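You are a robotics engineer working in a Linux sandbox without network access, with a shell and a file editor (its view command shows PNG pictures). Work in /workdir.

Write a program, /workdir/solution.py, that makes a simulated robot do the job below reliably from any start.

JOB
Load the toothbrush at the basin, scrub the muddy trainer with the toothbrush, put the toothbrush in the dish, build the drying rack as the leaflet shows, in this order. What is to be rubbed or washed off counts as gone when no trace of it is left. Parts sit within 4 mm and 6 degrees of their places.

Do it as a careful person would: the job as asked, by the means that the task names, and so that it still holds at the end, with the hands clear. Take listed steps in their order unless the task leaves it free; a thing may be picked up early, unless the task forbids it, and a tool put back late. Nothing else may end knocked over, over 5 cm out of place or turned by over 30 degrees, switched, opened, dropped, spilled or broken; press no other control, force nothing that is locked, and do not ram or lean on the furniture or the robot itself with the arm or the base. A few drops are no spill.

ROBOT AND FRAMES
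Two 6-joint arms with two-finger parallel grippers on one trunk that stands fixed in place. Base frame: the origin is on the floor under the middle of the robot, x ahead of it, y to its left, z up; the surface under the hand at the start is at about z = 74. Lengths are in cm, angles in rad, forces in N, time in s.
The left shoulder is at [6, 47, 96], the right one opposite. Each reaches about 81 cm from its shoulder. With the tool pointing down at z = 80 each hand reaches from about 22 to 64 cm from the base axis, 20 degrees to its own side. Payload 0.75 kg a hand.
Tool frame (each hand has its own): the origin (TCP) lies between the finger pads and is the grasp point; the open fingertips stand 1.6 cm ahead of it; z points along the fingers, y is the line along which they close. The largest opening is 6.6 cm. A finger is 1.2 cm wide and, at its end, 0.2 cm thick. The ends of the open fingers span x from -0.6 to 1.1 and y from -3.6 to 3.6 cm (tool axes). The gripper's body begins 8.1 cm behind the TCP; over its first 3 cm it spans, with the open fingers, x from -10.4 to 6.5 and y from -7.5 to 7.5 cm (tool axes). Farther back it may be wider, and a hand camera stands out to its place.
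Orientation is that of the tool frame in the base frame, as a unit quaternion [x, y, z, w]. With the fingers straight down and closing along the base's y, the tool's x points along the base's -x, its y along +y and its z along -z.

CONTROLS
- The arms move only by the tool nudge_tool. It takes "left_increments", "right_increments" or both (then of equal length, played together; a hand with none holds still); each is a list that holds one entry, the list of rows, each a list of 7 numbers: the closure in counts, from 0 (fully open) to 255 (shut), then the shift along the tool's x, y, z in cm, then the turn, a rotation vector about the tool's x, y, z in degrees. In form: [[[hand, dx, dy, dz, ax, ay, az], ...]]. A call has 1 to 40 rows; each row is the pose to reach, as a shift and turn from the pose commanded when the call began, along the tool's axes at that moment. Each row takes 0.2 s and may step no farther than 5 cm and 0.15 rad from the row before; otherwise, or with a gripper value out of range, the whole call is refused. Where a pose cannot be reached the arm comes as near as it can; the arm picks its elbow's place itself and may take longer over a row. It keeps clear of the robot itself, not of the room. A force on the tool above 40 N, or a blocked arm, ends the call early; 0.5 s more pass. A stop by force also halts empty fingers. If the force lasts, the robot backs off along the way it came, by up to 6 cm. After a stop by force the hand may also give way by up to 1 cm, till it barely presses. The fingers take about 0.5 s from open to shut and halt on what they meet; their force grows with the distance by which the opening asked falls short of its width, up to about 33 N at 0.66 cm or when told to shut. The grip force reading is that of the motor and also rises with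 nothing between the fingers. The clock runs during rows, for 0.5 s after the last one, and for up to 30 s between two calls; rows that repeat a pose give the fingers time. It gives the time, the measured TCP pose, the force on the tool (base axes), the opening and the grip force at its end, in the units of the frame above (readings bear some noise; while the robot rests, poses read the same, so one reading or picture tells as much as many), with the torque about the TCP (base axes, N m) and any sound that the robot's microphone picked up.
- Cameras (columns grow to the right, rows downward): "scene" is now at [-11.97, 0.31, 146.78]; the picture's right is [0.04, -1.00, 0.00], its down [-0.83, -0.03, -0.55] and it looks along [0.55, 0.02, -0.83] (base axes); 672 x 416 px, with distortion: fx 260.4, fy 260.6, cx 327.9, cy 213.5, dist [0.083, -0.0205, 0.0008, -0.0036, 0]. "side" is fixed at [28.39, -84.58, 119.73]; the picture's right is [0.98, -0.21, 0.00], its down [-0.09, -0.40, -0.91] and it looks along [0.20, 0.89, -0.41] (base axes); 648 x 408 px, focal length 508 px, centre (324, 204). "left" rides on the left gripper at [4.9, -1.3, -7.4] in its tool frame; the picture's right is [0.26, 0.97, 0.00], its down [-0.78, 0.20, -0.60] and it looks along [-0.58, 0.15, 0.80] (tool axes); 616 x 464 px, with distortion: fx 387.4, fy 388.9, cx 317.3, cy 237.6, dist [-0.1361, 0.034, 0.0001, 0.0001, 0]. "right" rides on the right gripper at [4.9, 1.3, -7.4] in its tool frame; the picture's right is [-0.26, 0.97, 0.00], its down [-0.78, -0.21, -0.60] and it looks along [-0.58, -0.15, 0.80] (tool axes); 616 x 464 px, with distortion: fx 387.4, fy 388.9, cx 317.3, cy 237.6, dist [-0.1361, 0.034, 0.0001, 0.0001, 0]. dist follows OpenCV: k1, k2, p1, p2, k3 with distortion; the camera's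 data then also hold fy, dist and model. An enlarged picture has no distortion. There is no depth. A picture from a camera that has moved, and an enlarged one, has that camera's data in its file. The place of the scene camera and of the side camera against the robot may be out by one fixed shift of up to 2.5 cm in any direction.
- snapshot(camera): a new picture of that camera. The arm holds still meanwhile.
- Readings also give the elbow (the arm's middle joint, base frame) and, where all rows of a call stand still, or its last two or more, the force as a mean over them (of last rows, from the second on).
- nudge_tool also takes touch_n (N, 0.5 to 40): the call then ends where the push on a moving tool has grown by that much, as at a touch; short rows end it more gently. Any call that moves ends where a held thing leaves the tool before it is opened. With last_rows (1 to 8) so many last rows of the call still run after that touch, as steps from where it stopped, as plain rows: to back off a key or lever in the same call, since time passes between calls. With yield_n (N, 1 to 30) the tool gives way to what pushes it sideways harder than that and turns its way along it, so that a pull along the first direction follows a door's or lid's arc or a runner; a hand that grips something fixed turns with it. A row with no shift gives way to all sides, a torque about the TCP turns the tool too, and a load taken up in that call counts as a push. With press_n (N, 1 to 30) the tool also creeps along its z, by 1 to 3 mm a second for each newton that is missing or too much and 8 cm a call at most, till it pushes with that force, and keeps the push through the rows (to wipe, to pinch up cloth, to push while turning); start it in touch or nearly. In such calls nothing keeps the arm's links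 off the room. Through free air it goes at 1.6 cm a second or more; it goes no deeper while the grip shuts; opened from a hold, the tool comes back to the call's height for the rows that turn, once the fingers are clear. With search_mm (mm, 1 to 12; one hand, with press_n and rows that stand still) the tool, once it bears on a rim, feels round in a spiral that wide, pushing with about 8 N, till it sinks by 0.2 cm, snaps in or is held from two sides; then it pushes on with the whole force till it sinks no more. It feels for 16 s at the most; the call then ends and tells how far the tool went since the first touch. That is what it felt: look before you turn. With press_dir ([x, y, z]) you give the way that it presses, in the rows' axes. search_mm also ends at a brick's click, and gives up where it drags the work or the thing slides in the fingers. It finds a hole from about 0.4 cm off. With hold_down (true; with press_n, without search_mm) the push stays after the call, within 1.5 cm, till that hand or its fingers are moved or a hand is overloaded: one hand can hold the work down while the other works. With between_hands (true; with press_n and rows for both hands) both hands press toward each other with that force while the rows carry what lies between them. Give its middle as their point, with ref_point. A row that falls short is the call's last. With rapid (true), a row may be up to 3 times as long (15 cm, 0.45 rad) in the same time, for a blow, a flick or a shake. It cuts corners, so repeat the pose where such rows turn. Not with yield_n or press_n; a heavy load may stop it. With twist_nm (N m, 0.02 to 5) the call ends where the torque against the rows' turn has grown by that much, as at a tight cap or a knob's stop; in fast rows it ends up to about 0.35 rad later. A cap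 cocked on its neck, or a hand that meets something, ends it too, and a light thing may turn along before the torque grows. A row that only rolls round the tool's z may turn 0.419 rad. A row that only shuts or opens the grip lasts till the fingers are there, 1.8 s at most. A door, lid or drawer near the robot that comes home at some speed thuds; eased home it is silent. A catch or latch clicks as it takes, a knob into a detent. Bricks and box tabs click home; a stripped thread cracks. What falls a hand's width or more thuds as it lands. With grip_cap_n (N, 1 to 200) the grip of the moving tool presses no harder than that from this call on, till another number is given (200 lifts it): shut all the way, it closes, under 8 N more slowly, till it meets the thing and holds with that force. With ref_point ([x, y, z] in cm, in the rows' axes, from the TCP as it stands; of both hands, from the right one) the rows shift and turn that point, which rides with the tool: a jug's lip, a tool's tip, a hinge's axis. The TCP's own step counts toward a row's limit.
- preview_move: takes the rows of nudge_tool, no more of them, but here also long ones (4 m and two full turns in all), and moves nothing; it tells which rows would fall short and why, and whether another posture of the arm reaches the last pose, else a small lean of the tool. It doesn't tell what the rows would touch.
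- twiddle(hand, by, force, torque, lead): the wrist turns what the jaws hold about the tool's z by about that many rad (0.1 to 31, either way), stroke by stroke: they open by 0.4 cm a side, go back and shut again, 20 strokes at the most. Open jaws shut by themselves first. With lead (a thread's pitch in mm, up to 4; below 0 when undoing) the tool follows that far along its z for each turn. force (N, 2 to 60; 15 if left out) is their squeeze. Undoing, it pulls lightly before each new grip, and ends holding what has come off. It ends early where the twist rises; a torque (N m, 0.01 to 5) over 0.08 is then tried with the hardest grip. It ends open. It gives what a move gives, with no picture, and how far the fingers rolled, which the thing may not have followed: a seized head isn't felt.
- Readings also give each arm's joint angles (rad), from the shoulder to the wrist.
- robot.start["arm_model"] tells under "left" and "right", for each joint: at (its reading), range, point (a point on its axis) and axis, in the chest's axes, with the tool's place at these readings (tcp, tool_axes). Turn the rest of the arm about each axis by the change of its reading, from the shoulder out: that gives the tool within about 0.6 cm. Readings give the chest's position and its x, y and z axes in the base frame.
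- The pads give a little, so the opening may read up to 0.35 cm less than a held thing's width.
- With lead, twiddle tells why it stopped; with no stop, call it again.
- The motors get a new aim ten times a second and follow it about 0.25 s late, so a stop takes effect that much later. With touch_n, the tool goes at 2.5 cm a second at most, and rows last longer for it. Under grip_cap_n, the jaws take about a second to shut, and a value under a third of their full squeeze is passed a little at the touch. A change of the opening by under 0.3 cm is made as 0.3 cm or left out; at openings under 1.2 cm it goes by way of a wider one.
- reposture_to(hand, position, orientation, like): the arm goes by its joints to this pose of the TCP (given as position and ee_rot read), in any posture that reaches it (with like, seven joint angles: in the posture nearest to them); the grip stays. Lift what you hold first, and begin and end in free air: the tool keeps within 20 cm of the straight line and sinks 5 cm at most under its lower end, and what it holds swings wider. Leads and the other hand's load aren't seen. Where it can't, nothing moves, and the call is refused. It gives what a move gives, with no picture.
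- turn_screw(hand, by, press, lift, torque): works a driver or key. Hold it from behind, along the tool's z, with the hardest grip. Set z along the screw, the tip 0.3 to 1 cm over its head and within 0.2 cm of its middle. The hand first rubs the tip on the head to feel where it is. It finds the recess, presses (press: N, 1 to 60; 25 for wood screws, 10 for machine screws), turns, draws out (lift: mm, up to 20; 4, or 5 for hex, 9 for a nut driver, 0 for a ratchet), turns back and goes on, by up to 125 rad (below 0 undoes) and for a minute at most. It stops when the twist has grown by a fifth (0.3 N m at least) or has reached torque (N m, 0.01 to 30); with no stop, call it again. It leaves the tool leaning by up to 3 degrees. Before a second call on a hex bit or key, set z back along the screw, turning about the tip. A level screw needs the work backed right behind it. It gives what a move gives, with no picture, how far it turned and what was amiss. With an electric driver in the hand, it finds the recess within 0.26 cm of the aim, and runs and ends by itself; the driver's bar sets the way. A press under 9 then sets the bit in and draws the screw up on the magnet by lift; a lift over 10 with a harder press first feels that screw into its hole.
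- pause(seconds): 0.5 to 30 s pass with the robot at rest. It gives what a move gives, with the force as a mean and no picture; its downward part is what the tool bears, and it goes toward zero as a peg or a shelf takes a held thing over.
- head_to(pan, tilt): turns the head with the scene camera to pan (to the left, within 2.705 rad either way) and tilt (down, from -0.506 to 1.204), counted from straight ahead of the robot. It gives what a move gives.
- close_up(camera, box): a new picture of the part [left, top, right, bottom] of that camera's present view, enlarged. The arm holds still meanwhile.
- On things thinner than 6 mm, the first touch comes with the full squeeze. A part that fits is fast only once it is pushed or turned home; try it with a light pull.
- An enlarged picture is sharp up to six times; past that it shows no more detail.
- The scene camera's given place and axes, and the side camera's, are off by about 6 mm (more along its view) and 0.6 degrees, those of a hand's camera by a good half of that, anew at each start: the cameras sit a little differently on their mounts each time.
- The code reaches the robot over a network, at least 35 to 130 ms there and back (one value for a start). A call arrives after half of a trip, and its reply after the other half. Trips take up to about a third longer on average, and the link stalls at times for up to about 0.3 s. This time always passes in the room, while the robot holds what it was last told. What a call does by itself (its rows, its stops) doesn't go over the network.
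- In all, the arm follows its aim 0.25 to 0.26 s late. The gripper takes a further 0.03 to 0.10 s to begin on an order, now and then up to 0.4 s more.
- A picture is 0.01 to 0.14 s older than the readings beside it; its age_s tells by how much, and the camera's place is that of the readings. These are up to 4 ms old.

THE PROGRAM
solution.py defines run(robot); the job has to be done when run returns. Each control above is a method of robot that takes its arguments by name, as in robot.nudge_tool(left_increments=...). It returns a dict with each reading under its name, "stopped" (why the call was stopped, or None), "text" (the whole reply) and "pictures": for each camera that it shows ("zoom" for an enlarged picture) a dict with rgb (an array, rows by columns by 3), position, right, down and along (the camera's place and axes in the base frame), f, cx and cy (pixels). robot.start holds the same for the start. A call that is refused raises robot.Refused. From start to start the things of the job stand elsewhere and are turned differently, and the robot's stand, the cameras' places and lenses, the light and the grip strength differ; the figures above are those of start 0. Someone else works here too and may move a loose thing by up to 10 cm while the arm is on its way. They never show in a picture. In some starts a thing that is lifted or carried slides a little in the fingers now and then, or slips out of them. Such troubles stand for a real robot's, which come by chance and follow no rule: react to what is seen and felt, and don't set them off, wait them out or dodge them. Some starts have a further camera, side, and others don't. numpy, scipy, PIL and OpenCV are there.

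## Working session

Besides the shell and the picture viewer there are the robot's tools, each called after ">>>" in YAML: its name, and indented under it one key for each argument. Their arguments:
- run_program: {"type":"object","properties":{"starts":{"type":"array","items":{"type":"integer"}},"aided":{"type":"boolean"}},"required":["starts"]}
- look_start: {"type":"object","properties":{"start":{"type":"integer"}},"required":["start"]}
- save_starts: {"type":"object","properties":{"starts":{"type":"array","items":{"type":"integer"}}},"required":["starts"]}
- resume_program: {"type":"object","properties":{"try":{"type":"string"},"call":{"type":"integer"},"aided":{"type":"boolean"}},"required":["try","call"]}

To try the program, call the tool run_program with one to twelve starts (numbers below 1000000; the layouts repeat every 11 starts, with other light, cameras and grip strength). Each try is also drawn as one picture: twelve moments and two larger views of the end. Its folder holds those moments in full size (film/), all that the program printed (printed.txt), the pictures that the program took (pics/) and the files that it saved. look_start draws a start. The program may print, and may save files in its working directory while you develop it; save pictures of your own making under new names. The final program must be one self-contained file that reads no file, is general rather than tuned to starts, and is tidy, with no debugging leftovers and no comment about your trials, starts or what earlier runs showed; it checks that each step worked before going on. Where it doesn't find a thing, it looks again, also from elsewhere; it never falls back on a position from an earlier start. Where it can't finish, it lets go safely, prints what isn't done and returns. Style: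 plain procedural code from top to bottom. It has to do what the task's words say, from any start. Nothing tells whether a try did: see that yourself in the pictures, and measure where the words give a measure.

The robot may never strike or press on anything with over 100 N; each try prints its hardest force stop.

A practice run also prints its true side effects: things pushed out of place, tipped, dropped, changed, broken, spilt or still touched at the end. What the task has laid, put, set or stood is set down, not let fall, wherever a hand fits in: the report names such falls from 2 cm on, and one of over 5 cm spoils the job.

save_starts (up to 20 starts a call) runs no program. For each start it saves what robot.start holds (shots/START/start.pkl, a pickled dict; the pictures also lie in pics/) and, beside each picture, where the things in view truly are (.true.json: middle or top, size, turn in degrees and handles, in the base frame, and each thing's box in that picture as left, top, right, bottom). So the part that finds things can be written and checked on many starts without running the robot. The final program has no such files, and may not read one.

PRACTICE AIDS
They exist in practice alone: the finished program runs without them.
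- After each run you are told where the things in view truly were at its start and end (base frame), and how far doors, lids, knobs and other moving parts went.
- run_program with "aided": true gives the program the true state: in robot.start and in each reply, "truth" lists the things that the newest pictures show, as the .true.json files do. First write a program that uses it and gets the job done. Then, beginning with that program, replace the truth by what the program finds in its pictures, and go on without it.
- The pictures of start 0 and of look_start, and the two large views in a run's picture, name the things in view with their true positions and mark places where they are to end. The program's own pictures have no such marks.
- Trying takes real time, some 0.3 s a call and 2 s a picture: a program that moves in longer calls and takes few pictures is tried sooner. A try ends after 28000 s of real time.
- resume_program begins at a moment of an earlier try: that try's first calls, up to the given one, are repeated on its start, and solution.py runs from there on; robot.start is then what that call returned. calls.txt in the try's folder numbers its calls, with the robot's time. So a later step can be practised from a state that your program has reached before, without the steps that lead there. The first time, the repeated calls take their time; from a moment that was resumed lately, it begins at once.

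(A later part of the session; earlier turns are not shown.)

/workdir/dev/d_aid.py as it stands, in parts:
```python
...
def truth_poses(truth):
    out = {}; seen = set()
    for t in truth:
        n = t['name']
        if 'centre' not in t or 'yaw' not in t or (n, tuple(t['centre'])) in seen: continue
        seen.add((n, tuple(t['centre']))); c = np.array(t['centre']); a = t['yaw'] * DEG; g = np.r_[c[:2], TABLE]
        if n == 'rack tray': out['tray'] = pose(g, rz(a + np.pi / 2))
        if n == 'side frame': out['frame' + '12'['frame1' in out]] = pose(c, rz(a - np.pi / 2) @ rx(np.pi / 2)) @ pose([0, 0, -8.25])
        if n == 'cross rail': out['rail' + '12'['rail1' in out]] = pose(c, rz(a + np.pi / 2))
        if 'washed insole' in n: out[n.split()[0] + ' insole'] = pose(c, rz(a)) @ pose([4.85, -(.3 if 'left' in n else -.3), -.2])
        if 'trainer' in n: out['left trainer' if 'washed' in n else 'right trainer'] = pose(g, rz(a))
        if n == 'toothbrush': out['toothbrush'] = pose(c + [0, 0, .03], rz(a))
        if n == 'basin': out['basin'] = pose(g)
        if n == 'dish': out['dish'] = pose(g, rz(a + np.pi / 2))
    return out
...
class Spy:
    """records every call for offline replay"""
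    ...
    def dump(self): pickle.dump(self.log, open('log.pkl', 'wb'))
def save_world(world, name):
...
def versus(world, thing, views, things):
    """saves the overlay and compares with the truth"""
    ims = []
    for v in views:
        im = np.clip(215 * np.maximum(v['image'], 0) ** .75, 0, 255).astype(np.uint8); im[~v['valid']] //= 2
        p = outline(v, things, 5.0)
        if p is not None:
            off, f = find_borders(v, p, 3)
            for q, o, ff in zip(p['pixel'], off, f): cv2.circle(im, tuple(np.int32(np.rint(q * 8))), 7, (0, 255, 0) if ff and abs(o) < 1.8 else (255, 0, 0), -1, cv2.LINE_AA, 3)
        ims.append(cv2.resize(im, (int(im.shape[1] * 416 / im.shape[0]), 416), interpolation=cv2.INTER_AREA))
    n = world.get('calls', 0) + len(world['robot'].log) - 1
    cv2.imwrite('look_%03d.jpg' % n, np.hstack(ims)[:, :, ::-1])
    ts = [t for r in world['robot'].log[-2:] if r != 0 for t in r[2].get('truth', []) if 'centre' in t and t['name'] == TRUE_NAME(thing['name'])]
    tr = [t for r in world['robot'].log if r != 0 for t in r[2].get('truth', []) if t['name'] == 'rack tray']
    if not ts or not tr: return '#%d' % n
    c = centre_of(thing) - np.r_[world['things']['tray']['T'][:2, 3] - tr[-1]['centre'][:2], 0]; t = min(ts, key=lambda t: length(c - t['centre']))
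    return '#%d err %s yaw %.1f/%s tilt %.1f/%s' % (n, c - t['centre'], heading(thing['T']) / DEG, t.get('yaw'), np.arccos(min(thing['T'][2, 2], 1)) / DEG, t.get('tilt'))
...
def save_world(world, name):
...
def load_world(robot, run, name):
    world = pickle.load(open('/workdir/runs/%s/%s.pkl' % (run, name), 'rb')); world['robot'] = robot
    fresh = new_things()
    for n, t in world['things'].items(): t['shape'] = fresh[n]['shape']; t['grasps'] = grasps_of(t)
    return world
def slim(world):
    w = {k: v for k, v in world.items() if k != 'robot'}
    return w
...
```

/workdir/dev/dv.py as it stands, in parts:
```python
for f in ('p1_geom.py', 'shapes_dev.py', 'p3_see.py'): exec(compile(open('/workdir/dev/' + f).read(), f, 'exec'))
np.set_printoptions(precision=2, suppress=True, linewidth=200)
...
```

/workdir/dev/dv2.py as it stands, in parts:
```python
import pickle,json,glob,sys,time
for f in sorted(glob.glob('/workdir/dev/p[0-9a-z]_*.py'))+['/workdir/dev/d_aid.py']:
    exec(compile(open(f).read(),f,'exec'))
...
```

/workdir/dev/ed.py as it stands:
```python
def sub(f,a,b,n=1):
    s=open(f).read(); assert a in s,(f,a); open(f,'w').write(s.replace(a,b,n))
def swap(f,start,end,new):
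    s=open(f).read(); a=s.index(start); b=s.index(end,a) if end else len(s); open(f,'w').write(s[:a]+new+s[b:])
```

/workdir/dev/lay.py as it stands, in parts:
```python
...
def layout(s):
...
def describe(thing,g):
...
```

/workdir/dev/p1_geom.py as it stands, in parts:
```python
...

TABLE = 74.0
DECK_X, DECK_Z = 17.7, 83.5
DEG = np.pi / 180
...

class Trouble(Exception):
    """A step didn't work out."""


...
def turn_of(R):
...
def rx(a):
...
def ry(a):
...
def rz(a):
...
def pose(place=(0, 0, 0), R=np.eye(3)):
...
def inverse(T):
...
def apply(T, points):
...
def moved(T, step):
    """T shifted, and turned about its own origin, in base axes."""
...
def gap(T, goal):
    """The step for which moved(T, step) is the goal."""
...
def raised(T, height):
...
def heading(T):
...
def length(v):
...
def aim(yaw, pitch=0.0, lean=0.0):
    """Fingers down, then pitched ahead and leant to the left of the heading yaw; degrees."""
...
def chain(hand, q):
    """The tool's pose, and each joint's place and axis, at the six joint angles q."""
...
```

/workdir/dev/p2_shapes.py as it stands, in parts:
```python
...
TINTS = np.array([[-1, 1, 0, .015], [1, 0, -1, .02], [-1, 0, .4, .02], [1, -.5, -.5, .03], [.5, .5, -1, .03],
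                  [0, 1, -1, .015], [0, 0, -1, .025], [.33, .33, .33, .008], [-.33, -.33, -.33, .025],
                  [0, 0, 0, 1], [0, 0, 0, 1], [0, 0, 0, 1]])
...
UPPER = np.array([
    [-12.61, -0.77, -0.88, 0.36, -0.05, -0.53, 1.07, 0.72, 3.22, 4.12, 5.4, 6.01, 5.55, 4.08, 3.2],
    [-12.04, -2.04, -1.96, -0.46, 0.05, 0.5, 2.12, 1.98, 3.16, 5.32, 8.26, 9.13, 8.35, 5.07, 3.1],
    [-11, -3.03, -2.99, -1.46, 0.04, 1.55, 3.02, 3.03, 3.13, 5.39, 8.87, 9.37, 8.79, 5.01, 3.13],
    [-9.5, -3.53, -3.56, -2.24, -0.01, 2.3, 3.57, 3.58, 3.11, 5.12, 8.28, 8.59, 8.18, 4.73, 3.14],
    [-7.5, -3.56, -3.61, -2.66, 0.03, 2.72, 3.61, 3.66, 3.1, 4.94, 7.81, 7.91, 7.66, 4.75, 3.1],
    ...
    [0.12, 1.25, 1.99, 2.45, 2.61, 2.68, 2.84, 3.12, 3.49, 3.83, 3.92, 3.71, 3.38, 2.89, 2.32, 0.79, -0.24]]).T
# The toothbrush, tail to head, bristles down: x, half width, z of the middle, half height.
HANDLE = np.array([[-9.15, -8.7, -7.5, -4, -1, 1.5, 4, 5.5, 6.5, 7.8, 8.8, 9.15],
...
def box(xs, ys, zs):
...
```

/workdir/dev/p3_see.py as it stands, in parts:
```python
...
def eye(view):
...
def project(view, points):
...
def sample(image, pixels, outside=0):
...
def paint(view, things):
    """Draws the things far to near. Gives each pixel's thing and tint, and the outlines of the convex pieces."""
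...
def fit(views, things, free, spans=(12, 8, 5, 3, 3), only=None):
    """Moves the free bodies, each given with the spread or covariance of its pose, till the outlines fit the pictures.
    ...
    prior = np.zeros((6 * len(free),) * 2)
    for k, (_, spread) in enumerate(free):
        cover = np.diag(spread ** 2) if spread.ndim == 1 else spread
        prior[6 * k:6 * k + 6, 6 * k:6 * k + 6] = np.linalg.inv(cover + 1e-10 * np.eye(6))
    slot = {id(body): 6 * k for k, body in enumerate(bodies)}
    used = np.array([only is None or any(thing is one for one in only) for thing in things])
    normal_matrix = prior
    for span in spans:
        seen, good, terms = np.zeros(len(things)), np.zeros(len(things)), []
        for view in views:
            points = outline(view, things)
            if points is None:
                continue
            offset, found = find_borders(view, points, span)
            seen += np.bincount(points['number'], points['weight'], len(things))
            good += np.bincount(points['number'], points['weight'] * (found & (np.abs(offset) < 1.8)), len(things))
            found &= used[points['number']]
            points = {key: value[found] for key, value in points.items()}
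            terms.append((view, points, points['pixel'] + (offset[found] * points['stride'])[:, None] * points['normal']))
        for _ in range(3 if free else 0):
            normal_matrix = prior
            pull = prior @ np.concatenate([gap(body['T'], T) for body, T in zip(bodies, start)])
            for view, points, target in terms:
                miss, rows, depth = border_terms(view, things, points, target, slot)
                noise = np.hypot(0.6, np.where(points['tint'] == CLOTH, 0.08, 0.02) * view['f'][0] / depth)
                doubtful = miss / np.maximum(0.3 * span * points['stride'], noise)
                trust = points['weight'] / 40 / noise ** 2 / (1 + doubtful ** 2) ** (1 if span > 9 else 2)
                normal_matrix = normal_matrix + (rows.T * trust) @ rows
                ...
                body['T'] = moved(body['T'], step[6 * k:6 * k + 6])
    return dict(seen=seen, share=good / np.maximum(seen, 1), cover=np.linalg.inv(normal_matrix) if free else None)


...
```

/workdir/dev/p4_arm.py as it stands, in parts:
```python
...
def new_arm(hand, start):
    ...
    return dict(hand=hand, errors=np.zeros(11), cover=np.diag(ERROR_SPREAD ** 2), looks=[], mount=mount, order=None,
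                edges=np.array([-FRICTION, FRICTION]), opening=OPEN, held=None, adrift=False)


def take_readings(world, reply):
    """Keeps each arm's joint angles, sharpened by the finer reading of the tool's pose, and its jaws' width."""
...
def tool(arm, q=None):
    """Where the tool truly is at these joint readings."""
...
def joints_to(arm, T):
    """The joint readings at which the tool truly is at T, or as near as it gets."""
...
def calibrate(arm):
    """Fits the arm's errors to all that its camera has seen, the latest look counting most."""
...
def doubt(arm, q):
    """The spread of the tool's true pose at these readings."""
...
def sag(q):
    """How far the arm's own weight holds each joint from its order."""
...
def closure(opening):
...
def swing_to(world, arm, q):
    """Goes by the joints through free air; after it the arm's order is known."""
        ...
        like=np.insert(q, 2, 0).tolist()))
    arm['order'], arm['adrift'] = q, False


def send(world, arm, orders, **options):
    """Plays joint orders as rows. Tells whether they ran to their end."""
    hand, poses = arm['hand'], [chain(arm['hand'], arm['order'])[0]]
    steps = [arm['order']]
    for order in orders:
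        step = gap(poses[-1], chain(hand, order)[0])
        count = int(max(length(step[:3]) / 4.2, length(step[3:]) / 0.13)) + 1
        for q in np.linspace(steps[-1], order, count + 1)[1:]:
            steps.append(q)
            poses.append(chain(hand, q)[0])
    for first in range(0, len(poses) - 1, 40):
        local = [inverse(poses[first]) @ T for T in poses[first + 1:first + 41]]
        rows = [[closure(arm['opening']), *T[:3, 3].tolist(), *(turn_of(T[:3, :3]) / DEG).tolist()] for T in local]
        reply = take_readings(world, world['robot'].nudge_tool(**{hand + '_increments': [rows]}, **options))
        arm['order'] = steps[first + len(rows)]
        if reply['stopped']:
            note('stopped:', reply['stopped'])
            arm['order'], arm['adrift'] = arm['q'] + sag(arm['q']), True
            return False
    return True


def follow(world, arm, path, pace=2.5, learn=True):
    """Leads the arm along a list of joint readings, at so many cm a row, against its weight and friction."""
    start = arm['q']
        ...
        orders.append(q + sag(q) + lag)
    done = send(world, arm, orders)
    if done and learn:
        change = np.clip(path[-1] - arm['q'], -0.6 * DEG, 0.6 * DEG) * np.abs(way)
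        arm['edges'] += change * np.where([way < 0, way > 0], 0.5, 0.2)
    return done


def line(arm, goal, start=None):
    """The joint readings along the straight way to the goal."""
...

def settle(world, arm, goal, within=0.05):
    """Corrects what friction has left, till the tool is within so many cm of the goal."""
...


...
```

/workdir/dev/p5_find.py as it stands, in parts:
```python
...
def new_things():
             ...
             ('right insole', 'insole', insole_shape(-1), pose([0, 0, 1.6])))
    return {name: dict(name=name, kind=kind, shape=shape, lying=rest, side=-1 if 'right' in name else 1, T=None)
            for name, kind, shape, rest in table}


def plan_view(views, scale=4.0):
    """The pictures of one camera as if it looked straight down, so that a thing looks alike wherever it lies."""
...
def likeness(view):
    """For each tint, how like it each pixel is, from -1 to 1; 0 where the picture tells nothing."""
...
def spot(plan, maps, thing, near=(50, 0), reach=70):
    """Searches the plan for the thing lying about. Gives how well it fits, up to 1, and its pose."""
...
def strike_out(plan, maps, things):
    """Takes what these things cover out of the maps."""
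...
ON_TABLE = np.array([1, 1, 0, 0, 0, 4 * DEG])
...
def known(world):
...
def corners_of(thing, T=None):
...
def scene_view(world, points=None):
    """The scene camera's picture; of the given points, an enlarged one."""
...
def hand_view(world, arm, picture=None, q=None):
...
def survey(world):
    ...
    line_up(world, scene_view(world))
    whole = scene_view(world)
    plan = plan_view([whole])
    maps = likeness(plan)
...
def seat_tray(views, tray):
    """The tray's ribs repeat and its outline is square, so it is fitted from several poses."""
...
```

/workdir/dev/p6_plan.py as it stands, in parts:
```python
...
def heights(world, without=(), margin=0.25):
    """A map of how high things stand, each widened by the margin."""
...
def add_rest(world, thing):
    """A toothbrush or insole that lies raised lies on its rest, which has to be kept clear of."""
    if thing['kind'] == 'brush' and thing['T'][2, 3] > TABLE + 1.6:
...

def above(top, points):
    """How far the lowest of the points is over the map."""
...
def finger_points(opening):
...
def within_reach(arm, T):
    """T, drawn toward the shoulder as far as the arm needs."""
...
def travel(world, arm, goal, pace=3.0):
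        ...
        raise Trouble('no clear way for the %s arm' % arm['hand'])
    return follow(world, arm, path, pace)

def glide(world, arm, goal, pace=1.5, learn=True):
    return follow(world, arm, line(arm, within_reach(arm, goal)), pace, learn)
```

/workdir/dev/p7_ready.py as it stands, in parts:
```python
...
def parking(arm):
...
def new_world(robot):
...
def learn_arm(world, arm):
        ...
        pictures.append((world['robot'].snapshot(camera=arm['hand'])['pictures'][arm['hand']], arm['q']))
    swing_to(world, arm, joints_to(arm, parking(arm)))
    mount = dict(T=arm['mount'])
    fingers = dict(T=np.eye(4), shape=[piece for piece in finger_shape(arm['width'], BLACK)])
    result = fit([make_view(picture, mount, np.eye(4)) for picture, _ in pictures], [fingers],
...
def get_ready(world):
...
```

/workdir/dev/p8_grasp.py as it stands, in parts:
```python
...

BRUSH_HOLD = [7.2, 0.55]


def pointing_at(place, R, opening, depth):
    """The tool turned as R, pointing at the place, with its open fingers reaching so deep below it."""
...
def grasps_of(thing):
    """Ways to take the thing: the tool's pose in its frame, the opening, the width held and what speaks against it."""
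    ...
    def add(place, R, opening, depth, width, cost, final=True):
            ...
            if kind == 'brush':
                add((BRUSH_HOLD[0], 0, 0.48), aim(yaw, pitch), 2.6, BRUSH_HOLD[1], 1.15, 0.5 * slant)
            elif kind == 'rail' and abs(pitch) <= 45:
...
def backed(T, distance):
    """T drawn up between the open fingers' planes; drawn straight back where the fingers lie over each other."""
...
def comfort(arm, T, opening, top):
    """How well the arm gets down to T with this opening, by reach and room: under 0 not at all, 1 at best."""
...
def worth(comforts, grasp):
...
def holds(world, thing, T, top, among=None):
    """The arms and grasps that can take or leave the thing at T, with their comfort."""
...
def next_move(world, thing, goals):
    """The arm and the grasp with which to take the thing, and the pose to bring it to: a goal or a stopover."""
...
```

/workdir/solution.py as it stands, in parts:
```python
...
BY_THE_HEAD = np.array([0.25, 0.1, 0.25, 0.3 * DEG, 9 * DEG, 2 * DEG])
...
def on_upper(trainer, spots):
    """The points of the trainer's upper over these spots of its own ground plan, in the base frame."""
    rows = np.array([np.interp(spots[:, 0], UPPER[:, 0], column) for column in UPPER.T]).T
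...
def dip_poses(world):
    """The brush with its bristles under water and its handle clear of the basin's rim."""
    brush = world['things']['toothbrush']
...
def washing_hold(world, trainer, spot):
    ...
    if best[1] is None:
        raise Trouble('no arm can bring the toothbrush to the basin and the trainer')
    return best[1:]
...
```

View /workdir/m.png

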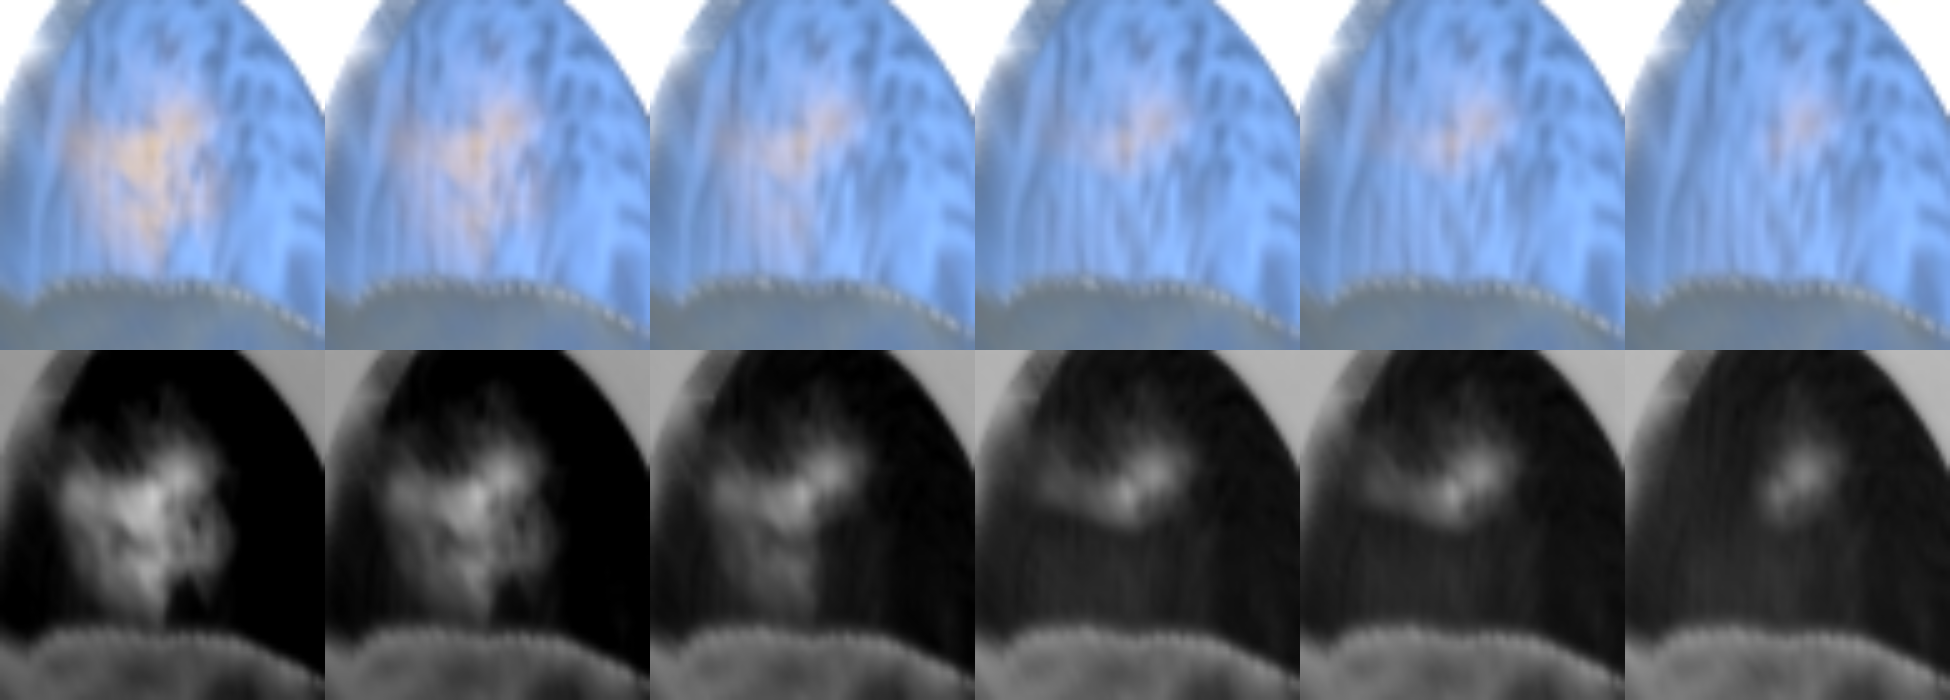

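```bash
cd /workdir/dev
python3 - <<'E'
from ed import *
sub('p1_geom.py','''class Trouble(Exception):
    """A step didn't work out."""
''','''class Mishap(Exception):
    """One try at a step has failed."""
''')
for f in ('p6_plan.py','p7_ready.py','p8_grasp.py'):
    s=open(f).read().replace('Trouble','Mishap'); open(f,'w').write(s)

# ---- arm: stops raise
swap('p4_arm.py','def send','def follow','''def send(world, arm, orders, **options):
    """Plays joint orders as rows."""
    hand, poses = arm['hand'], [chain(arm['hand'], arm['order'])[0]]
    steps = [arm['order']]
    for order in orders:
        step = gap(poses[-1], chain(hand, order)[0])
        count = int(max(length(step[:3]) / 4.2, length(step[3:]) / 0.13)) + 1
        for q in np.linspace(steps[-1], order, count + 1)[1:]:
            steps.append(q)
            poses.append(chain(hand, q)[0])
    arm['parked'] = False
    for first in range(0, len(poses) - 1, 40):
        local = [inverse(poses[first]) @ T for T in poses[first + 1:first + 41]]
        rows = [[closure(arm['opening']), *T[:3, 3].tolist(), *(turn_of(T[:3, :3]) / DEG).tolist()] for T in local]
        reply = take_readings(world, world['robot'].nudge_tool(**{hand + '_increments': [rows]}, **options))
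        arm['order'] = arm['q'] + sag(arm['q']) if reply['stopped'] else steps[first + len(rows)]
        if arm['held'] and arm['width'] < 0.4 * arm['held_width']:
            name, arm['held'] = arm['held']['name'], None
            raise Mishap('the %s has slipped out of the fingers' % name)
        if reply['stopped']:
            raise Mishap('the %s arm was stopped: %s' % (hand, reply['stopped']))


''')
sub('p4_arm.py','''    done = send(world, arm, orders)
    if done and learn:''','''    send(world, arm, orders)
    if learn:''')
sub('p4_arm.py','''0.5, 0.2)
    return done
''','''0.5, 0.2)
''')
swap('p4_arm.py','def settle',None,'''def settle(world, arm, goal, within):
    """Corrects what friction has left, till the tool is within so many cm of the goal."""
    for _ in range(6):
        miss = gap(tool(arm), goal)
        if max(length(miss[:3]), length(miss[3:]) * 10) < within:
            return
        follow(world, arm, line(arm, goal), 1.0)


def set_jaws(world, arm, opening, **options):
    arm['opening'] = opening
    send(world, arm, [arm['order']] * 2, **options)
''')
sub('p4_arm.py',"arm['order'], arm['adrift'] = q, False","arm['order'] = q")
sub('p4_arm.py',"held=None, adrift=False)","held=None, parked=False)")
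sub('p6_plan.py',"    return follow(world, arm, path, pace)","    follow(world, arm, path, pace)")
sub('p6_plan.py',"    return follow(world, arm, line(","    follow(world, arm, line(")

# ---- share is the worst of a thing's tints
sub('p3_see.py',"seen, good, terms = np.zeros(len(things)), np.zeros(len(things)), []","seen, good, terms = np.zeros((len(things), len(TINTS))), np.zeros((len(things), len(TINTS))), []")
sub('p3_see.py','''            seen += np.bincount(points['number'], points['weight'], len(things))
            good += np.bincount(points['number'], points['weight'] * (found & (np.abs(offset) < 1.8)), len(things))
''','''            np.add.at(seen, (points['number'], points['tint']), points['weight'])
            np.add.at(good, (points['number'], points['tint']), points['weight'] * (found & (np.abs(offset) < 1.8)))
''')
sub('p3_see.py',"    return dict(seen=seen, share=good / np.maximum(seen, 1), cover=np.linalg.inv(normal_matrix) if free else None)",
"""    share = np.minimum(good.sum(1) / (seen.sum(1) + 1), ((good + 20) / (seen + 20)).min(1) + 0.15)
    return dict(seen=seen.sum(1), share=share, cover=np.linalg.inv(normal_matrix) if free else None)""")

# ---- grasps
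sub('p8_grasp.py','''BRUSH_HOLD = [7.2, 0.55]


''','')
sub('p8_grasp.py','''                add((BRUSH_HOLD[0], 0, 0.48), aim(yaw, pitch), 2.6, BRUSH_HOLD[1], 1.15, 0.5 * slant)''','''                add((7.3, 0, 0.48), aim(yaw, pitch), 3.0, 0.5, 1.2, 0.5 * slant + 0.2)
                for x in (-5.5, -3.5, -1.5):
                    add((x, 0, 0.35), aim(yaw, pitch), 3.0, 1.0 if abs(pitch) < 30 else 0.7, 1.1, 0.3 * slant - 0.03 * x)''')
E
cat > p9_carry.py <<'E'


# ---------------------------------------------------------------- keeping track of the things

LOOSE = np.r_[[0.4] * 3, [3 * DEG] * 3]


def spread_of(thing):
    """How a thing may differ from where it is thought to be: flat on its support, unless that is in doubt."""
    return ON_TABLE / 2 if thing['flat'] else LOOSE


def measure(world, thing, spread):
    """Fits the thing to an enlarged picture of the scene. Tells whether it is there."""
    things, before = [thing] + [other for other in known(world) if other is not thing], thing['T']
    view = scene_view(world, corners_of(thing))
    if thing['kind'] == 'tray':
        result = fit([view], things, [(thing, spread)], (6, 4, 3, 3))
    else:
        result = fit([view], things, [(thing, spread)], (20, 14, 8, 5, 3, 3))
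    note('measure', thing['name'], gap(before, thing['T']) * U, result['share'][0], int(result['seen'][0]), versus(world, thing, [view], things))
    if result['share'][0] < 0.55:
        thing['T'] = before
    return result['share'][0] >= 0.55


def search(world, thing, view):
    """Searches the table for a thing that isn't where it was. Tells whether it has found it."""
    plan, before = plan_view([view]), thing['T']
    maps = likeness(plan)
    strike_out(plan, maps, [other for other in known(world) if other is not thing])
    score, thing['T'] = spot(plan, maps, thing)
    note('search', thing['name'], score, gap(before, thing['T']) * U)
    if score > 0.2 and thing['kind'] == 'tray':
        seat_tray([scene_view(world, corners_of(thing))], thing)
    if score > 0.2 and measure(world, thing, ON_TABLE):
        thing['flat'] = True
        return True
    thing['T'] = before
    return False


def review(world):
    """With the arms parked, measures anew whatever looks other than before, and searches for what has gone."""
    view, things = scene_view(world), known(world)
    change = np.abs(cv2.GaussianBlur(view['image'] - world['view']['image'], (0, 0), 1)).max(-1) * view['valid']
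    owners = paint(view, things)[0] // len(TINTS)
    world['view'] = view
    changed = [thing for number, thing in enumerate(things) if (change[owners == number] > 0.08).sum() > 8]
    changed += [thing for thing in things if thing['lost'] and not any(thing is other for other in changed)]
    for thing in changed:
        thing['lost'] = not measure(world, thing, ON_TABLE / 2)
    for thing in changed:
        thing['lost'] = thing['lost'] and not search(world, thing, view)


# ---------------------------------------------------------------- taking and leaving

IN_HAND = np.r_[[0.25] * 3, [7 * DEG] * 3]
BRUSH_IN_HAND = np.array([0.25, 0.1, 0.25, 0.3 * DEG, 9 * DEG, 2 * DEG])
SQUEEZE = dict(insole=8)


def about(thing, T, spread):
    """The covariance of the thing's pose, if it may shift so far along the axes of T and turn so far about them."""
    A = np.kron(np.eye(2), T[:3, :3])
    A[:3, 3:] = np.cross(T[:3, :3].T, thing['T'][:3, 3] - T[:3, 3]).T
    return A @ np.diag(spread ** 2) @ A.T


def look(world, arm, thing):
    """Fits the hand and the thing to the hand's picture and an enlarged one of the scene."""
    held, spread = thing is arm['held'], spread_of(thing)
    if held:
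        spread = about(thing, tool(arm), BRUSH_IN_HAND if thing['kind'] == 'brush' else IN_HAND)
    views = [hand_view(world, arm), scene_view(world, corners_of(thing))]
    body, before = views[0]['body'], thing['T']
    things = [thing] + [other for other in known(world) if other is not thing and not other['lost']]
    pinched = held and thing['kind'] == 'trainer'
    unsure = np.hypot(doubt(arm, arm['q']), np.r_[[0.1] * 3, [0.2 * DEG] * 3])
    result = fit(views, things, [(body, unsure), (thing, spread)], (20, 16, 12, 8, 5, 3, 3), things[pinched:])
    note('look', thing['name'], 'hand', gap(tool(arm), body['T']) * U, 'thing', gap(before, thing['T']) * U, result['share'][0], int(result['seen'][0]), versus(world, thing, views, things))
    if not pinched and (result['share'][0] < 0.55 or result['seen'][0] < 100):
        thing['T'], thing['lost'] = before, True
        raise Mishap("the %s isn't seen where it should be" % thing['name'])
    arm['looks'].append(dict(q=arm['q'], T=body['T'], cover=result['cover'][:6, :6]))
    calibrate(arm)
    if pinched:
        thing['T'] = tool(arm) @ inverse(arm['grasp'])
    elif held:
        arm['grasp'] = inverse(thing['T']) @ tool(arm)


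def pick(world, arm, thing, grasp):
    """Takes the thing and lifts it a little."""
    goal, arm['opening'] = thing['T'] @ grasp['G'], grasp['opening']
    hover = corners_of(thing)[:, 2].max() + 1.5 - apply(goal, finger_points(grasp['opening']))[:, 2].min()
    travel(world, arm, within_reach(arm, backed(goal, hover)))
    look(world, arm, thing)
    goal = thing['T'] @ grasp['G']
    glide(world, arm, backed(goal, hover - 1))
    glide(world, arm, goal, 1.0)
    settle(world, arm, goal, 0.12)
    note('at grasp', gap(tool(arm), goal) * U)
    set_jaws(world, arm, 0, grip_cap_n=SQUEEZE.get(thing['kind'], 200))
    note('width', arm['width'], gap(tool(arm), goal) * U)
    if not 0.4 * grasp['width'] < arm['width'] < grasp['width'] + 0.5:
        set_jaws(world, arm, grasp['opening'])
        thing['lost'] = True
        raise Mishap('the fingers have missed the %s' % thing['name'])
    arm.update(held=thing, held_width=arm['width'], grasp=inverse(thing['T']) @ tool(arm), source=thing['T'],
               release=grasp['opening'])
    glide(world, arm, raised(tool(arm), 2), 0.7, False)
    if thing['kind'] != 'trainer':
        look(world, arm, thing)


def let_go(world, arm, T):
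    """Opens the fingers on the thing that rests at T, and draws them off it."""
    arm['held'].update(T=T, lost=True)
    arm['held'] = None
    set_jaws(world, arm, arm['release'])
    glide(world, arm, backed(tool(arm), 6), 1.0, False)


def put(world, arm, goal):
    """Sets the held thing down at the goal."""
    thing = arm['held']
    travel(world, arm, within_reach(arm, raised(goal @ arm['grasp'], 3)), 2.0)
    look(world, arm, thing)
    glide(world, arm, raised(goal @ arm['grasp'], 1.0), 1.0)
    settle(world, arm, raised(goal @ arm['grasp'], 0.5), 0.08)
    glide(world, arm, raised(goal @ arm['grasp'], -0.15), 0.5, False)
    note('down', gap(thing['T'], goal) * U)
    let_go(world, arm, goal)


def fit_in(world, arm, goal, depth):
    """Lowers the held part into sockets or forks of that depth; where it catches, lifts it and aims anew."""
    thing, tray = arm['held'], world['things']['tray']
    seat = inverse(tray['T']) @ goal
    travel(world, arm, within_reach(arm, raised(goal @ arm['grasp'], depth + 2.5)), 2.0)
    for x, y in ((0, 0), (0, 0), (0, 0.15), (0, -0.15), (0.15, 0), (-0.15, 0), (0, 0.3), (0, -0.3)):
        look(world, arm, thing)
        goal = tray['T'] @ pose([x, y, 0]) @ seat
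        settle(world, arm, raised(goal @ arm['grasp'], depth + 0.4), 0.15)
        look(world, arm, thing)
        settle(world, arm, raised(goal @ arm['grasp'], depth + 0.35), 0.04)
        note('over', gap(goal, thing['T']) * U)
        glide(world, arm, raised(goal @ arm['grasp'], depth - 0.75), 0.4, False)
        look(world, arm, thing)
        sunk = (corners_of(thing) - corners_of(thing, goal))[:, 2]
        note('entered', gap(goal, thing['T']) * U, sunk.max())
        if sunk.max() < depth - 0.3:
            glide(world, arm, raised(tool(arm), -sunk.mean() - 0.2), 0.5, False)
            note('down', gap(goal, thing['T']) * U)
            let_go(world, arm, tray['T'] @ seat)
            return
        glide(world, arm, raised(tool(arm), 1.8), 0.5, False)
    raise Mishap("the %s doesn't go in" % thing['name'])


def park(world, arm):
    if not arm['parked']:
        travel(world, arm, parking(arm), 4.0)
        swing_to(world, arm, joints_to(arm, parking(arm)))
        arm['parked'] = True


def withdraw(world):
    """Sets down what is held where it came from, and parks the arms."""
    for arm in world['arms'].values():
        if arm['held']:
            put(world, arm, arm['source'])
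        park(world, arm)
E
cat > pa_wash.py <<'E'


# ---------------------------------------------------------------- washing

BRISTLES = np.array([7.55, 0, -0.75])
TOE = box(np.arange(5.5, 11.1, 0.1), np.arange(-3.0, 3.01, 0.1), [0])[:, :2].reshape(56, 61, 2)


def on_upper(trainer, spots):
    """The points of the trainer's upper over these spots of its own ground plan, in the base frame."""
    rows = np.array([np.interp(spots[:, 0], UPPER[:, 0], column) for column in UPPER.T]).T
    z = [np.interp(trainer['side'] * y, row[2:7], row[9:14]) for y, row in zip(spots[:, 1], rows)]
    return apply(trainer['T'], np.c_[spots, z])


def find_mud(world, trainer):
    """The spots of the trainer's toe that are browner than its cloth, and by how much."""
    points = on_upper(trainer, TOE.reshape(-1, 2))
    view = scene_view(world, points)
    pixels = np.float32(project(view, points)).reshape(TOE.shape)
    colours = cv2.GaussianBlur(cv2.remap(view['image'], pixels[..., 0], pixels[..., 1], cv2.INTER_LINEAR), (0, 0), 1.5)
    brown = (colours[..., 0] - colours[..., 2]) / (colours[..., 0] + colours[..., 2] + 1e-6)
    cap = np.linalg.norm((TOE - (8.2, 0)) / (2.0, 2.1), axis=-1) < 1
    if not sample(view['valid'], pixels[cap], False).all():
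        raise Mishap("the %s's toe is hidden" % trainer['name'])
    brown -= np.percentile(brown[cap], 10)
    muddy = cap & (brown > 0.12)
    note('mud', int(muddy.sum()), brown[cap].max(), TOE[muddy].mean(0) if muddy.any() else '', mud_picture(world, colours, brown, cap))
    return TOE[muddy], brown[muddy]


def dip_poses(world):
    """The brush with its bristles under water and its handle clear of the basin's rim, each pose with its cost."""
    brush = world['things']['toothbrush']
    top, centre = heights(world, [brush], 0.5), world['things']['basin']['T'][:3, 3] + (0, 0, 1.8)
    found = [(pose(centre + beyond * rz(yaw * DEG)[:, 0], rz(yaw * DEG) @ ry(dip * DEG) @ rx(roll * DEG)) @ pose(-BRISTLES),
              (roll / 70) ** 2 + (yaw / 200) ** 2) for beyond, dip in ((-1.5, 42), (0, 35), (1.8, 29))
             for yaw in range(-120, 121, 15) for roll in range(-48, 49, 12)]
    return [(T, cost) for T, cost in found if above(top, apply(T, brush['skin'])) > 0.3]


def scrub_poses(world, trainer, spot):
    """The brush across the toe with its bristles flat on the spot and its handle clear, each pose with its cost."""
    brush = world['things']['toothbrush']
    point, a, b, c, d = on_upper(trainer, spot + np.array([[0, 0], [1.2, 0], [-1.2, 0], [0, 1.8], [0, -1.8]]))
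    normal = np.cross(a - b, c - d) / length(np.cross(a - b, c - d))
    flat = pose(point, np.c_[(a - b) / length(a - b), np.cross(normal, a - b) / length(a - b), normal])
    top, handle = heights(world, [brush], 1.5), brush['skin'][brush['skin'][:, 0] < 2]
    found = [(flat @ pose(R=rz(side * (90 + more) * DEG) @ ry(dip * DEG)) @ pose(-BRISTLES), abs(more) / 60 + dip / 20)
             for side in (1, -1) for more in (-15, 0, 15, 30, 45) for dip in (0, 8)]
    return [(T, cost) for T, cost in found if above(top, apply(T, handle)) > 0.5]


def dish_poses(world):
    """The brush in the middle of the dish, resting on its bristles and its tail."""
    return [world['things']['dish']['T'] @ pose([0, 0, 0.85], rz((yaw + more) * DEG) @ ry(-2.3 * DEG))
            for more in (0, -6, 6) for yaw in (0, 180)]


def best_pose(world, arm, G, options, top=None):
    """Of the poses of the brush held by G, with their costs, the best for the arm: its worth and the pose."""
    top = heights(world, [world['things']['toothbrush']]) if top is None else top
    rated = [(worth([comfort(arm, T @ G, 1.6, top)], dict(cost=cost)), T) for T, cost in options]
    return max(rated, key=lambda pair: pair[0], default=(-np.inf, None))


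def brush_hold(world, T, by_head, needs):
    """The worth, arm and grasp of the best hold on the brush at T that reaches a pose in each of the lists."""
    brush = world['things']['toothbrush']
    top, best = heights(world, [brush]), (-np.inf, None, None)
    among = [(arm, grasp) for arm in world['arms'].values() for grasp in brush['grasps']
             if (grasp['G'][0, 3] > 4) == by_head]
    for arm, grasp, value in holds(world, brush, T, top, among):
        total = worth([value], grasp)
        for options, least in needs:
            if total > best[0]:
                total += max(best_pose(world, arm, grasp['G'], options, top)[0], least)
        best = max(best, (total, arm, grasp), key=lambda hold: hold[0])
    return best


def load_brush(world):
    """Takes the brush by its handle, holds the bristles under water and lays it back."""
    brush, basin = world['things']['toothbrush'], world['things']['basin']
    value, arm, grasp = brush_hold(world, brush['T'], False, [(dip_poses(world), -np.inf)])
    note('== dip', value)
    if arm is None:
        raise Mishap('no arm can bring the toothbrush to the basin')
    pick(world, arm, brush, grasp)
    for height in (7, 0):
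        value, T = best_pose(world, arm, arm['grasp'], dip_poses(world))
        if value == -np.inf:
            raise Mishap('the toothbrush has turned in the fingers')
        travel(world, arm, within_reach(arm, raised(T @ arm['grasp'], 7)))
        if height:
            look(world, arm, basin)
            look(world, arm, brush)
    glide(world, arm, T @ arm['grasp'], 1.0)
    take_readings(world, world['robot'].pause(seconds=2))
    look(world, arm, brush)
    depth = TABLE + WATER - apply(brush['T'], BRISTLES)[2]
    note('under water', depth)
    glide(world, arm, raised(tool(arm), 7), 1.0)
    take_readings(world, world['robot'].pause(seconds=1.5))
    put(world, arm, arm['source'])
    return depth > 0.6


def stroke(world, arm, trainer, spot, count):
    """Strokes over the spot toward the tip of the toe: that way the trainer isn't pushed off."""
    value, T = best_pose(world, arm, arm['grasp'], scrub_poses(world, trainer, spot))
    if value == -np.inf:
        raise Mishap("the toothbrush doesn't reach the mud")
    above_toe = raised(T @ arm['grasp'], 6)
    if length(gap(tool(arm), above_toe)[:3]) > 3:
        travel(world, arm, above_toe)
        look(world, arm, trainer)
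        look(world, arm, arm['held'])
        return
    start, end = on_upper(trainer, spot + np.array([[-1.3, 0], [1.4, 0]])) - apply(T, BRISTLES)
    steps = [start + (0, 0, 0.7), start - (0, 0, 0.4), end - (0, 0, 0.55), end + (0, 0, 0.7)] * count
    glide(world, arm, moved(T @ arm['grasp'], steps[0] + (0, 0, 0.3)), 1.0)
    follow(world, arm, [joints_to(arm, moved(T @ arm['grasp'], step)) for step in steps], 1.0, False)
    glide(world, arm, above_toe, 1.0, False)
    look(world, arm, trainer)
    look(world, arm, arm['held'])
    note('bristles', apply(inverse(arm['grasp']), BRISTLES))


def scrub(world):
    """Takes the brush by its head, where it can press, and scrubs till no mud is left."""
    brush, trainer = world['things']['toothbrush'], world['things']['right trainer']
    spots, _ = find_mud(world, trainer)
    middle = spots.mean(0)
    needs = [(scrub_poses(world, trainer, middle), -np.inf), ([(T, 0) for T in dish_poses(world)], -1)]
    value, arm, grasp = brush_hold(world, brush['T'], True, needs)
    note('== scrub', value)
    if arm is None:
        raise Mishap('no arm can bring the toothbrush to the trainer')
    pick(world, arm, brush, grasp)
    stroke(world, arm, trainer, middle, 0)
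    for bout in range(12):
        stroke(world, arm, trainer, (middle + spots.mean(0)) / 2 if bout < 3 else spots.mean(0), 6)
        spots, _ = find_mud(world, trainer)
        if not len(spots):
            break
    for step in ((0.6, 0.6), (0.6, -0.6), (-0.4, 0)):
        stroke(world, arm, trainer, middle + step, 4)
        find_mud(world, trainer)
    value, T = best_pose(world, arm, arm['grasp'], [(T, 0) for T in dish_poses(world)])
    put(world, arm, T if value > -np.inf else arm['source'])
    return not len(spots)
E
sed -i 's/^TABLE = 74.0/TABLE, WATER = 74.0, 3.0/' p1_geom.py
cat > pb_job.py <<'E'


# ---------------------------------------------------------------- the job

DEPTHS = dict(frame=2.4, rail=1.3)


def places(world, kind):
    """Where the leaflet puts the parts of a kind: for each place, the poses that are alike there."""
    tray, half = world['things']['tray']['T'], pose(R=rz(np.pi))
    if kind == 'trainer':
        return [[tray @ pose([0, y, 0.82])] for y in (-5.6, 5.6)]
    if kind == 'frame':
        return [[tray @ pose([0, y, 0.4]), tray @ pose([0, y, 0.4]) @ half] for y in (-13.2, 13.2)]
    if kind == 'rail':
        return [[tray @ pose([x, 0, 16.1]), tray @ pose([x, 0, 16.1]) @ half] for x in (6, -6)]
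    return [[tray @ pose([0, y, 16.7])] for y in (5.6, -5.6)]


def misplaced(thing, goals):
    """How far the thing is from the nearest goal, in cm; ten degrees count as one."""
    steps = [gap(thing['T'], goal) for goal in goals]
    return min(max(length(step[:3]), length(step[3:]) / DEG / 10) for step in steps)


def bring(world, thing, goals, within):
    """Moves the thing once: to a goal or to a stopover. Tells whether it was there already."""
    note('==', thing['name'], 'off by', misplaced(thing, goals), thing['lost'])
    if thing['lost']:
        raise Mishap('the %s is not found' % thing['name'])
    if misplaced(thing, goals) < within:
        return True
    arm, grasp, T = next_move(world, thing, goals)
    note(arm['hand'], grasp['G'][:3, 3], grasp['G'][:3, 2], T[:3, 3])
    pick(world, arm, thing, grasp)
    if thing['kind'] in DEPTHS and any(T is goal for goal in goals):
        fit_in(world, arm, T, DEPTHS[thing['kind']])
    else:
        put(world, arm, T)
    return False


def put_brush_away(world):
    return bring(world, world['things']['toothbrush'], dish_poses(world), 1.2)


def place_part(world, name, number):
    thing = world['things'][name]
    return bring(world, thing, places(world, thing['kind'])[number], 0.25)


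def persist(world, step, *arguments):
    """Tries a step till it tells that it is done."""
    for _ in range(7):
        try:
            withdraw(world)
            review(world)
            if step(world, *arguments):
                return True
        except Mishap as mishap:
            print('Trying again:', mishap)
            note('MISHAP', mishap)
    return False


def steps_of_job(world):
    frames = sorted(('frame1', 'frame2'), key=lambda name: world['things'][name]['T'][1, 3])
    rails = sorted(('rail1', 'rail2'), key=lambda name: -world['things'][name]['T'][1, 3])
    parts = ('right trainer', 'left trainer', *frames, *rails, 'left insole', 'right insole')
    return [('loading the toothbrush', load_brush), ('scrubbing the trainer', scrub),
            ('putting the toothbrush in the dish', put_brush_away)] + [
        ('placing the ' + name, place_part, name, number % 2) for number, name in enumerate(parts)]
E
python3 - <<'E'
from ed import *
sub('p5_find.py',"side=-1 if 'right' in name else 1, T=None)","side=-1 if 'right' in name else 1, T=None,\n                       flat=True, lost=False)")
sub('p5_find.py',"    whole = scene_view(world)\n","    whole = world['view'] = scene_view(world)\n")
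sub('p7_ready.py',"    swing_to(world, arm, joints_to(arm, parking(arm)))\n    mount =","    swing_to(world, arm, joints_to(arm, parking(arm)))\n    arm['parked'] = True\n    mount =")
s=open('d_aid.py').read()
s=s.replace("""    for n, t in world['things'].items(): t['shape'] = fresh[n]['shape']; t['grasps'] = grasps_of(t)
""","""    for n, t in world['things'].items():
        t['shape'] = fresh[n]['shape']; t['grasps'] = grasps_of(t)
        for k, v in fresh[n].items(): t.setdefault(k, v)
""")
s=s.replace("for r in world['robot'].log[-2:] if r != 0","for r in world['robot'].log[-len(views):] if r != 0")
s+='''def mud_picture(world, colours, brown, cap):
    n = world.get('calls', 0) + len(world['robot'].log) - 1
    a = np.clip(300 * np.maximum(colours, 0) ** .75, 0, 255); b = np.repeat(np.clip(brown * 600, 0, 255)[..., None], 3, 2); b[~cap, 2] = 120; b[cap & (brown > .12), 1:] = 0
    cv2.imwrite('mud_%03d.png' % n, cv2.resize(np.uint8(np.vstack([a[::-1, ::-1], b[::-1, ::-1]])), None, fx=3, fy=3)[:, :, ::-1])
    return '#%d' % n
'''
open('d_aid.py','w').write(s)
E
cat > t_dev.py <<'E'

RESUME = None
LAST = 99
def run(robot):
    robot = Spy(robot)
    try:
        if RESUME: world = load_world(robot, *RESUME)
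        else:
            world = new_world(robot); get_ready(world); world['steps'] = [s[:1] + (s[1].__name__,) + s[2:] for s in steps_of_job(world)]; world['next'] = 0; save_world(world, 'w0')
        for k, (label, step, *arguments) in list(enumerate(world['steps']))[world['next']:LAST]:
            if not persist(world, globals()[step], *arguments): print('NOT DONE', label); break
            world['next'] = k + 1; save_world(world, 'w%d' % (k + 1))
        withdraw(world)
    except Mishap as e: print('TROUBLE', e)
    finally: robot.dump()
E
cat > t_plan2.py <<'E'
exec(open('/workdir/dev/lay.py').read())
note=lambda *a: print('%.2f'%a[-1],end=' ')
for s in range(11):
    w=layout(s); th=w['things']; t0=time.time(); tr=th['right trainer']; sp=np.array([8,.3]); b=th['toothbrush']
    for head,needs in ((False,[(dip_poses(w),-np.inf)]),(True,[(scrub_poses(w,tr,sp),-np.inf),([(T,0) for T in dish_poses(w)],-1)])):
        v,arm,g=brush_hold(w,b['T'],head,needs)
        if arm is None: print(s,head,'NONE'); continue
        top=heights(w,[b]); o=[best_pose(w,arm,g['G'],x,top) for x,_ in needs]
        print(s,'%.2f'%v,describe(b,g),'x',g['G'][0,0].round(1),'pick %.2f'%comfort(arm,b['T']@g['G'],3.2,top),*['| %.2f yaw %d dip %d roll %d'%(v,heading(T)/DEG,-np.arcsin(T[2,0])/DEG,np.arctan2(T[2,1],T[2,2])/DEG) for v,T in o],'%.0fs'%(time.time()-t0))
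E
python3 t_plan2.py
```

```text
0 -0.21 at [-1.7  0.   1.1] z [ 0.26  0.   -0.97] cost 0.07 x -1.0 pick 1.00 | -0.14 yaw 29 dip 35 roll -24 2s
0 -0.83 at [7.5 0.  1.6] z [-0.17  0.   -0.98] cost 0.22 x -1.0 pick 0.67 | -0.50 yaw 121 dip -11 roll 14 | -0.00 yaw 0 dip -2 roll 0 2s
1 -0.31 at [-2.4  0.   1.3] z [ 0.71  0.   -0.71] cost 0.29 x -0.7 pick 0.87 | -0.01 yaw -14 dip 29 roll 0 3s
1 -0.70 at [6.7 0.  1.5] z [ 0.5  -0.   -0.87] cost 0.38 x 0.9 pick 1.00 | -0.32 yaw -100 dip -1 roll -18 | -0.00 yaw 180 dip -2 roll 0 3s
2 -0.15 at [-1.8  0.   1.1] z [ 0.42  0.   -0.91] cost 0.12 x -0.9 pick 1.00 | -0.03 yaw 0 dip 29 roll -12 1s
2 -0.74 at [6.6 0.  1.4] z [ 0.57 -0.   -0.82] cost 0.44 x 0.8 pick 0.79 | -0.25 yaw -106 dip -1 roll -18 | -0.00 yaw -179 dip -2 roll 0 2s
3 -0.47 at [-3.8  0.   1.1] z [ 0.34  0.   -0.94] cost 0.15 x -0.9 pick 1.00 | -0.32 yaw 44 dip 29 roll -36 2s
3 -1.78 at [6.6 0.  1.7] z [ 0.5   0.   -0.87] cost 0.38 x -0.9 pick 1.00 | -0.40 yaw -87 dip 10 roll -18 | -inf yaw 11 dip -2 roll 0 2s
4 -0.28 at [-1.8  0.   1.1] z [ 0.34  0.   -0.94] cost 0.09 x -0.9 pick 1.00 | -0.18 yaw 44 dip 29 roll -24 2s
4 -0.90 at [7.  0.  1.7] z [ 0.26  0.   -0.97] cost 0.24 x -1.0 pick 1.00 | -0.65 yaw 116 dip 0 roll 16 | -0.00 yaw 173 dip -2 roll 0 2s
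5 -0.63 at [-3.7  0.   1.1] z [ 0.26  0.   -0.97] cost 0.13 x -1.0 pick 1.00 | -0.50 yaw 29 dip 29 roll -48 2s
5 -1.33 at [6.8 0.  1.7] z [ 0.34  0.   -0.94] cost 0.28 x -0.9 pick 1.00 | -0.65 yaw 105 dip 0 roll 16 | -0.40 yaw -174 dip -2 roll 0 2s
6 -0.46 at [-6.5  0.   1.2] z [ 0.77  0.   -0.64] cost 0.46 x -0.6 pick 1.00 | -0.00 yaw 0 dip 29 roll 0 5s
6 -0.66 at [6.8 0.  1.5] z [ 0.42 -0.   -0.91] cost 0.33 x 0.9 pick 0.76 | -0.28 yaw 104 dip -7 roll 16 | -0.00 yaw 173 dip -2 roll 0 5s
7 -0.41 at [-1.8  0.   1.1] z [ 0.34  0.   -0.94] cost 0.09 x -0.9 pick 1.00 | -0.32 yaw 44 dip 35 roll -36 2s
7 -2.23 at [6.7 0.  1.7] z [ 0.42  0.   -0.91] cost 0.33 x -0.9 pick 1.00 | -0.90 yaw 118 dip -3 roll 13 | -inf yaw -3 dip -2 roll 0 3s
8 -0.51 at [-4.1  0.   1.4] z [ 0.5   0.   -0.87] cost 0.21 x -0.9 pick 1.00 | -0.30 yaw 29 dip 29 roll -36 4s
8 -0.58 at [6.8 0.  1.5] z [ 0.42 -0.   -0.91] cost 0.33 x 0.9 pick 1.00 | -0.25 yaw -108 dip -1 roll -18 | -0.00 yaw 180 dip -2 roll 0 4s
9 -0.11 at [-1.7  0.   1.1] z [ 0.26  0.   -0.97] cost 0.07 x -1.0 pick 1.00 | -0.04 yaw 14 dip 29 roll -12 1s
9 -0.57 at [6.8 0.  1.5] z [ 0.42 -0.   -0.91] cost 0.33 x 0.9 pick 1.00 | -0.25 yaw -108 dip -1 roll -18 | -0.00 yaw 158 dip -2 roll 0 2s
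10 -0.14 at [-1.8  0.   1.1] z [ 0.34  0.   -0.94] cost 0.09 x -0.9 pick 1.00 | -0.05 yaw 29 dip 29 roll -12 1s
10 -1.56 at [6.8 0.  1.7] z [ 0.34  0.   -0.94] cost 0.28 x -0.9 pick 0.83 | -0.25 yaw -109 dip -1 roll -18 | -inf yaw 13 dip -2 roll 0 1s
```

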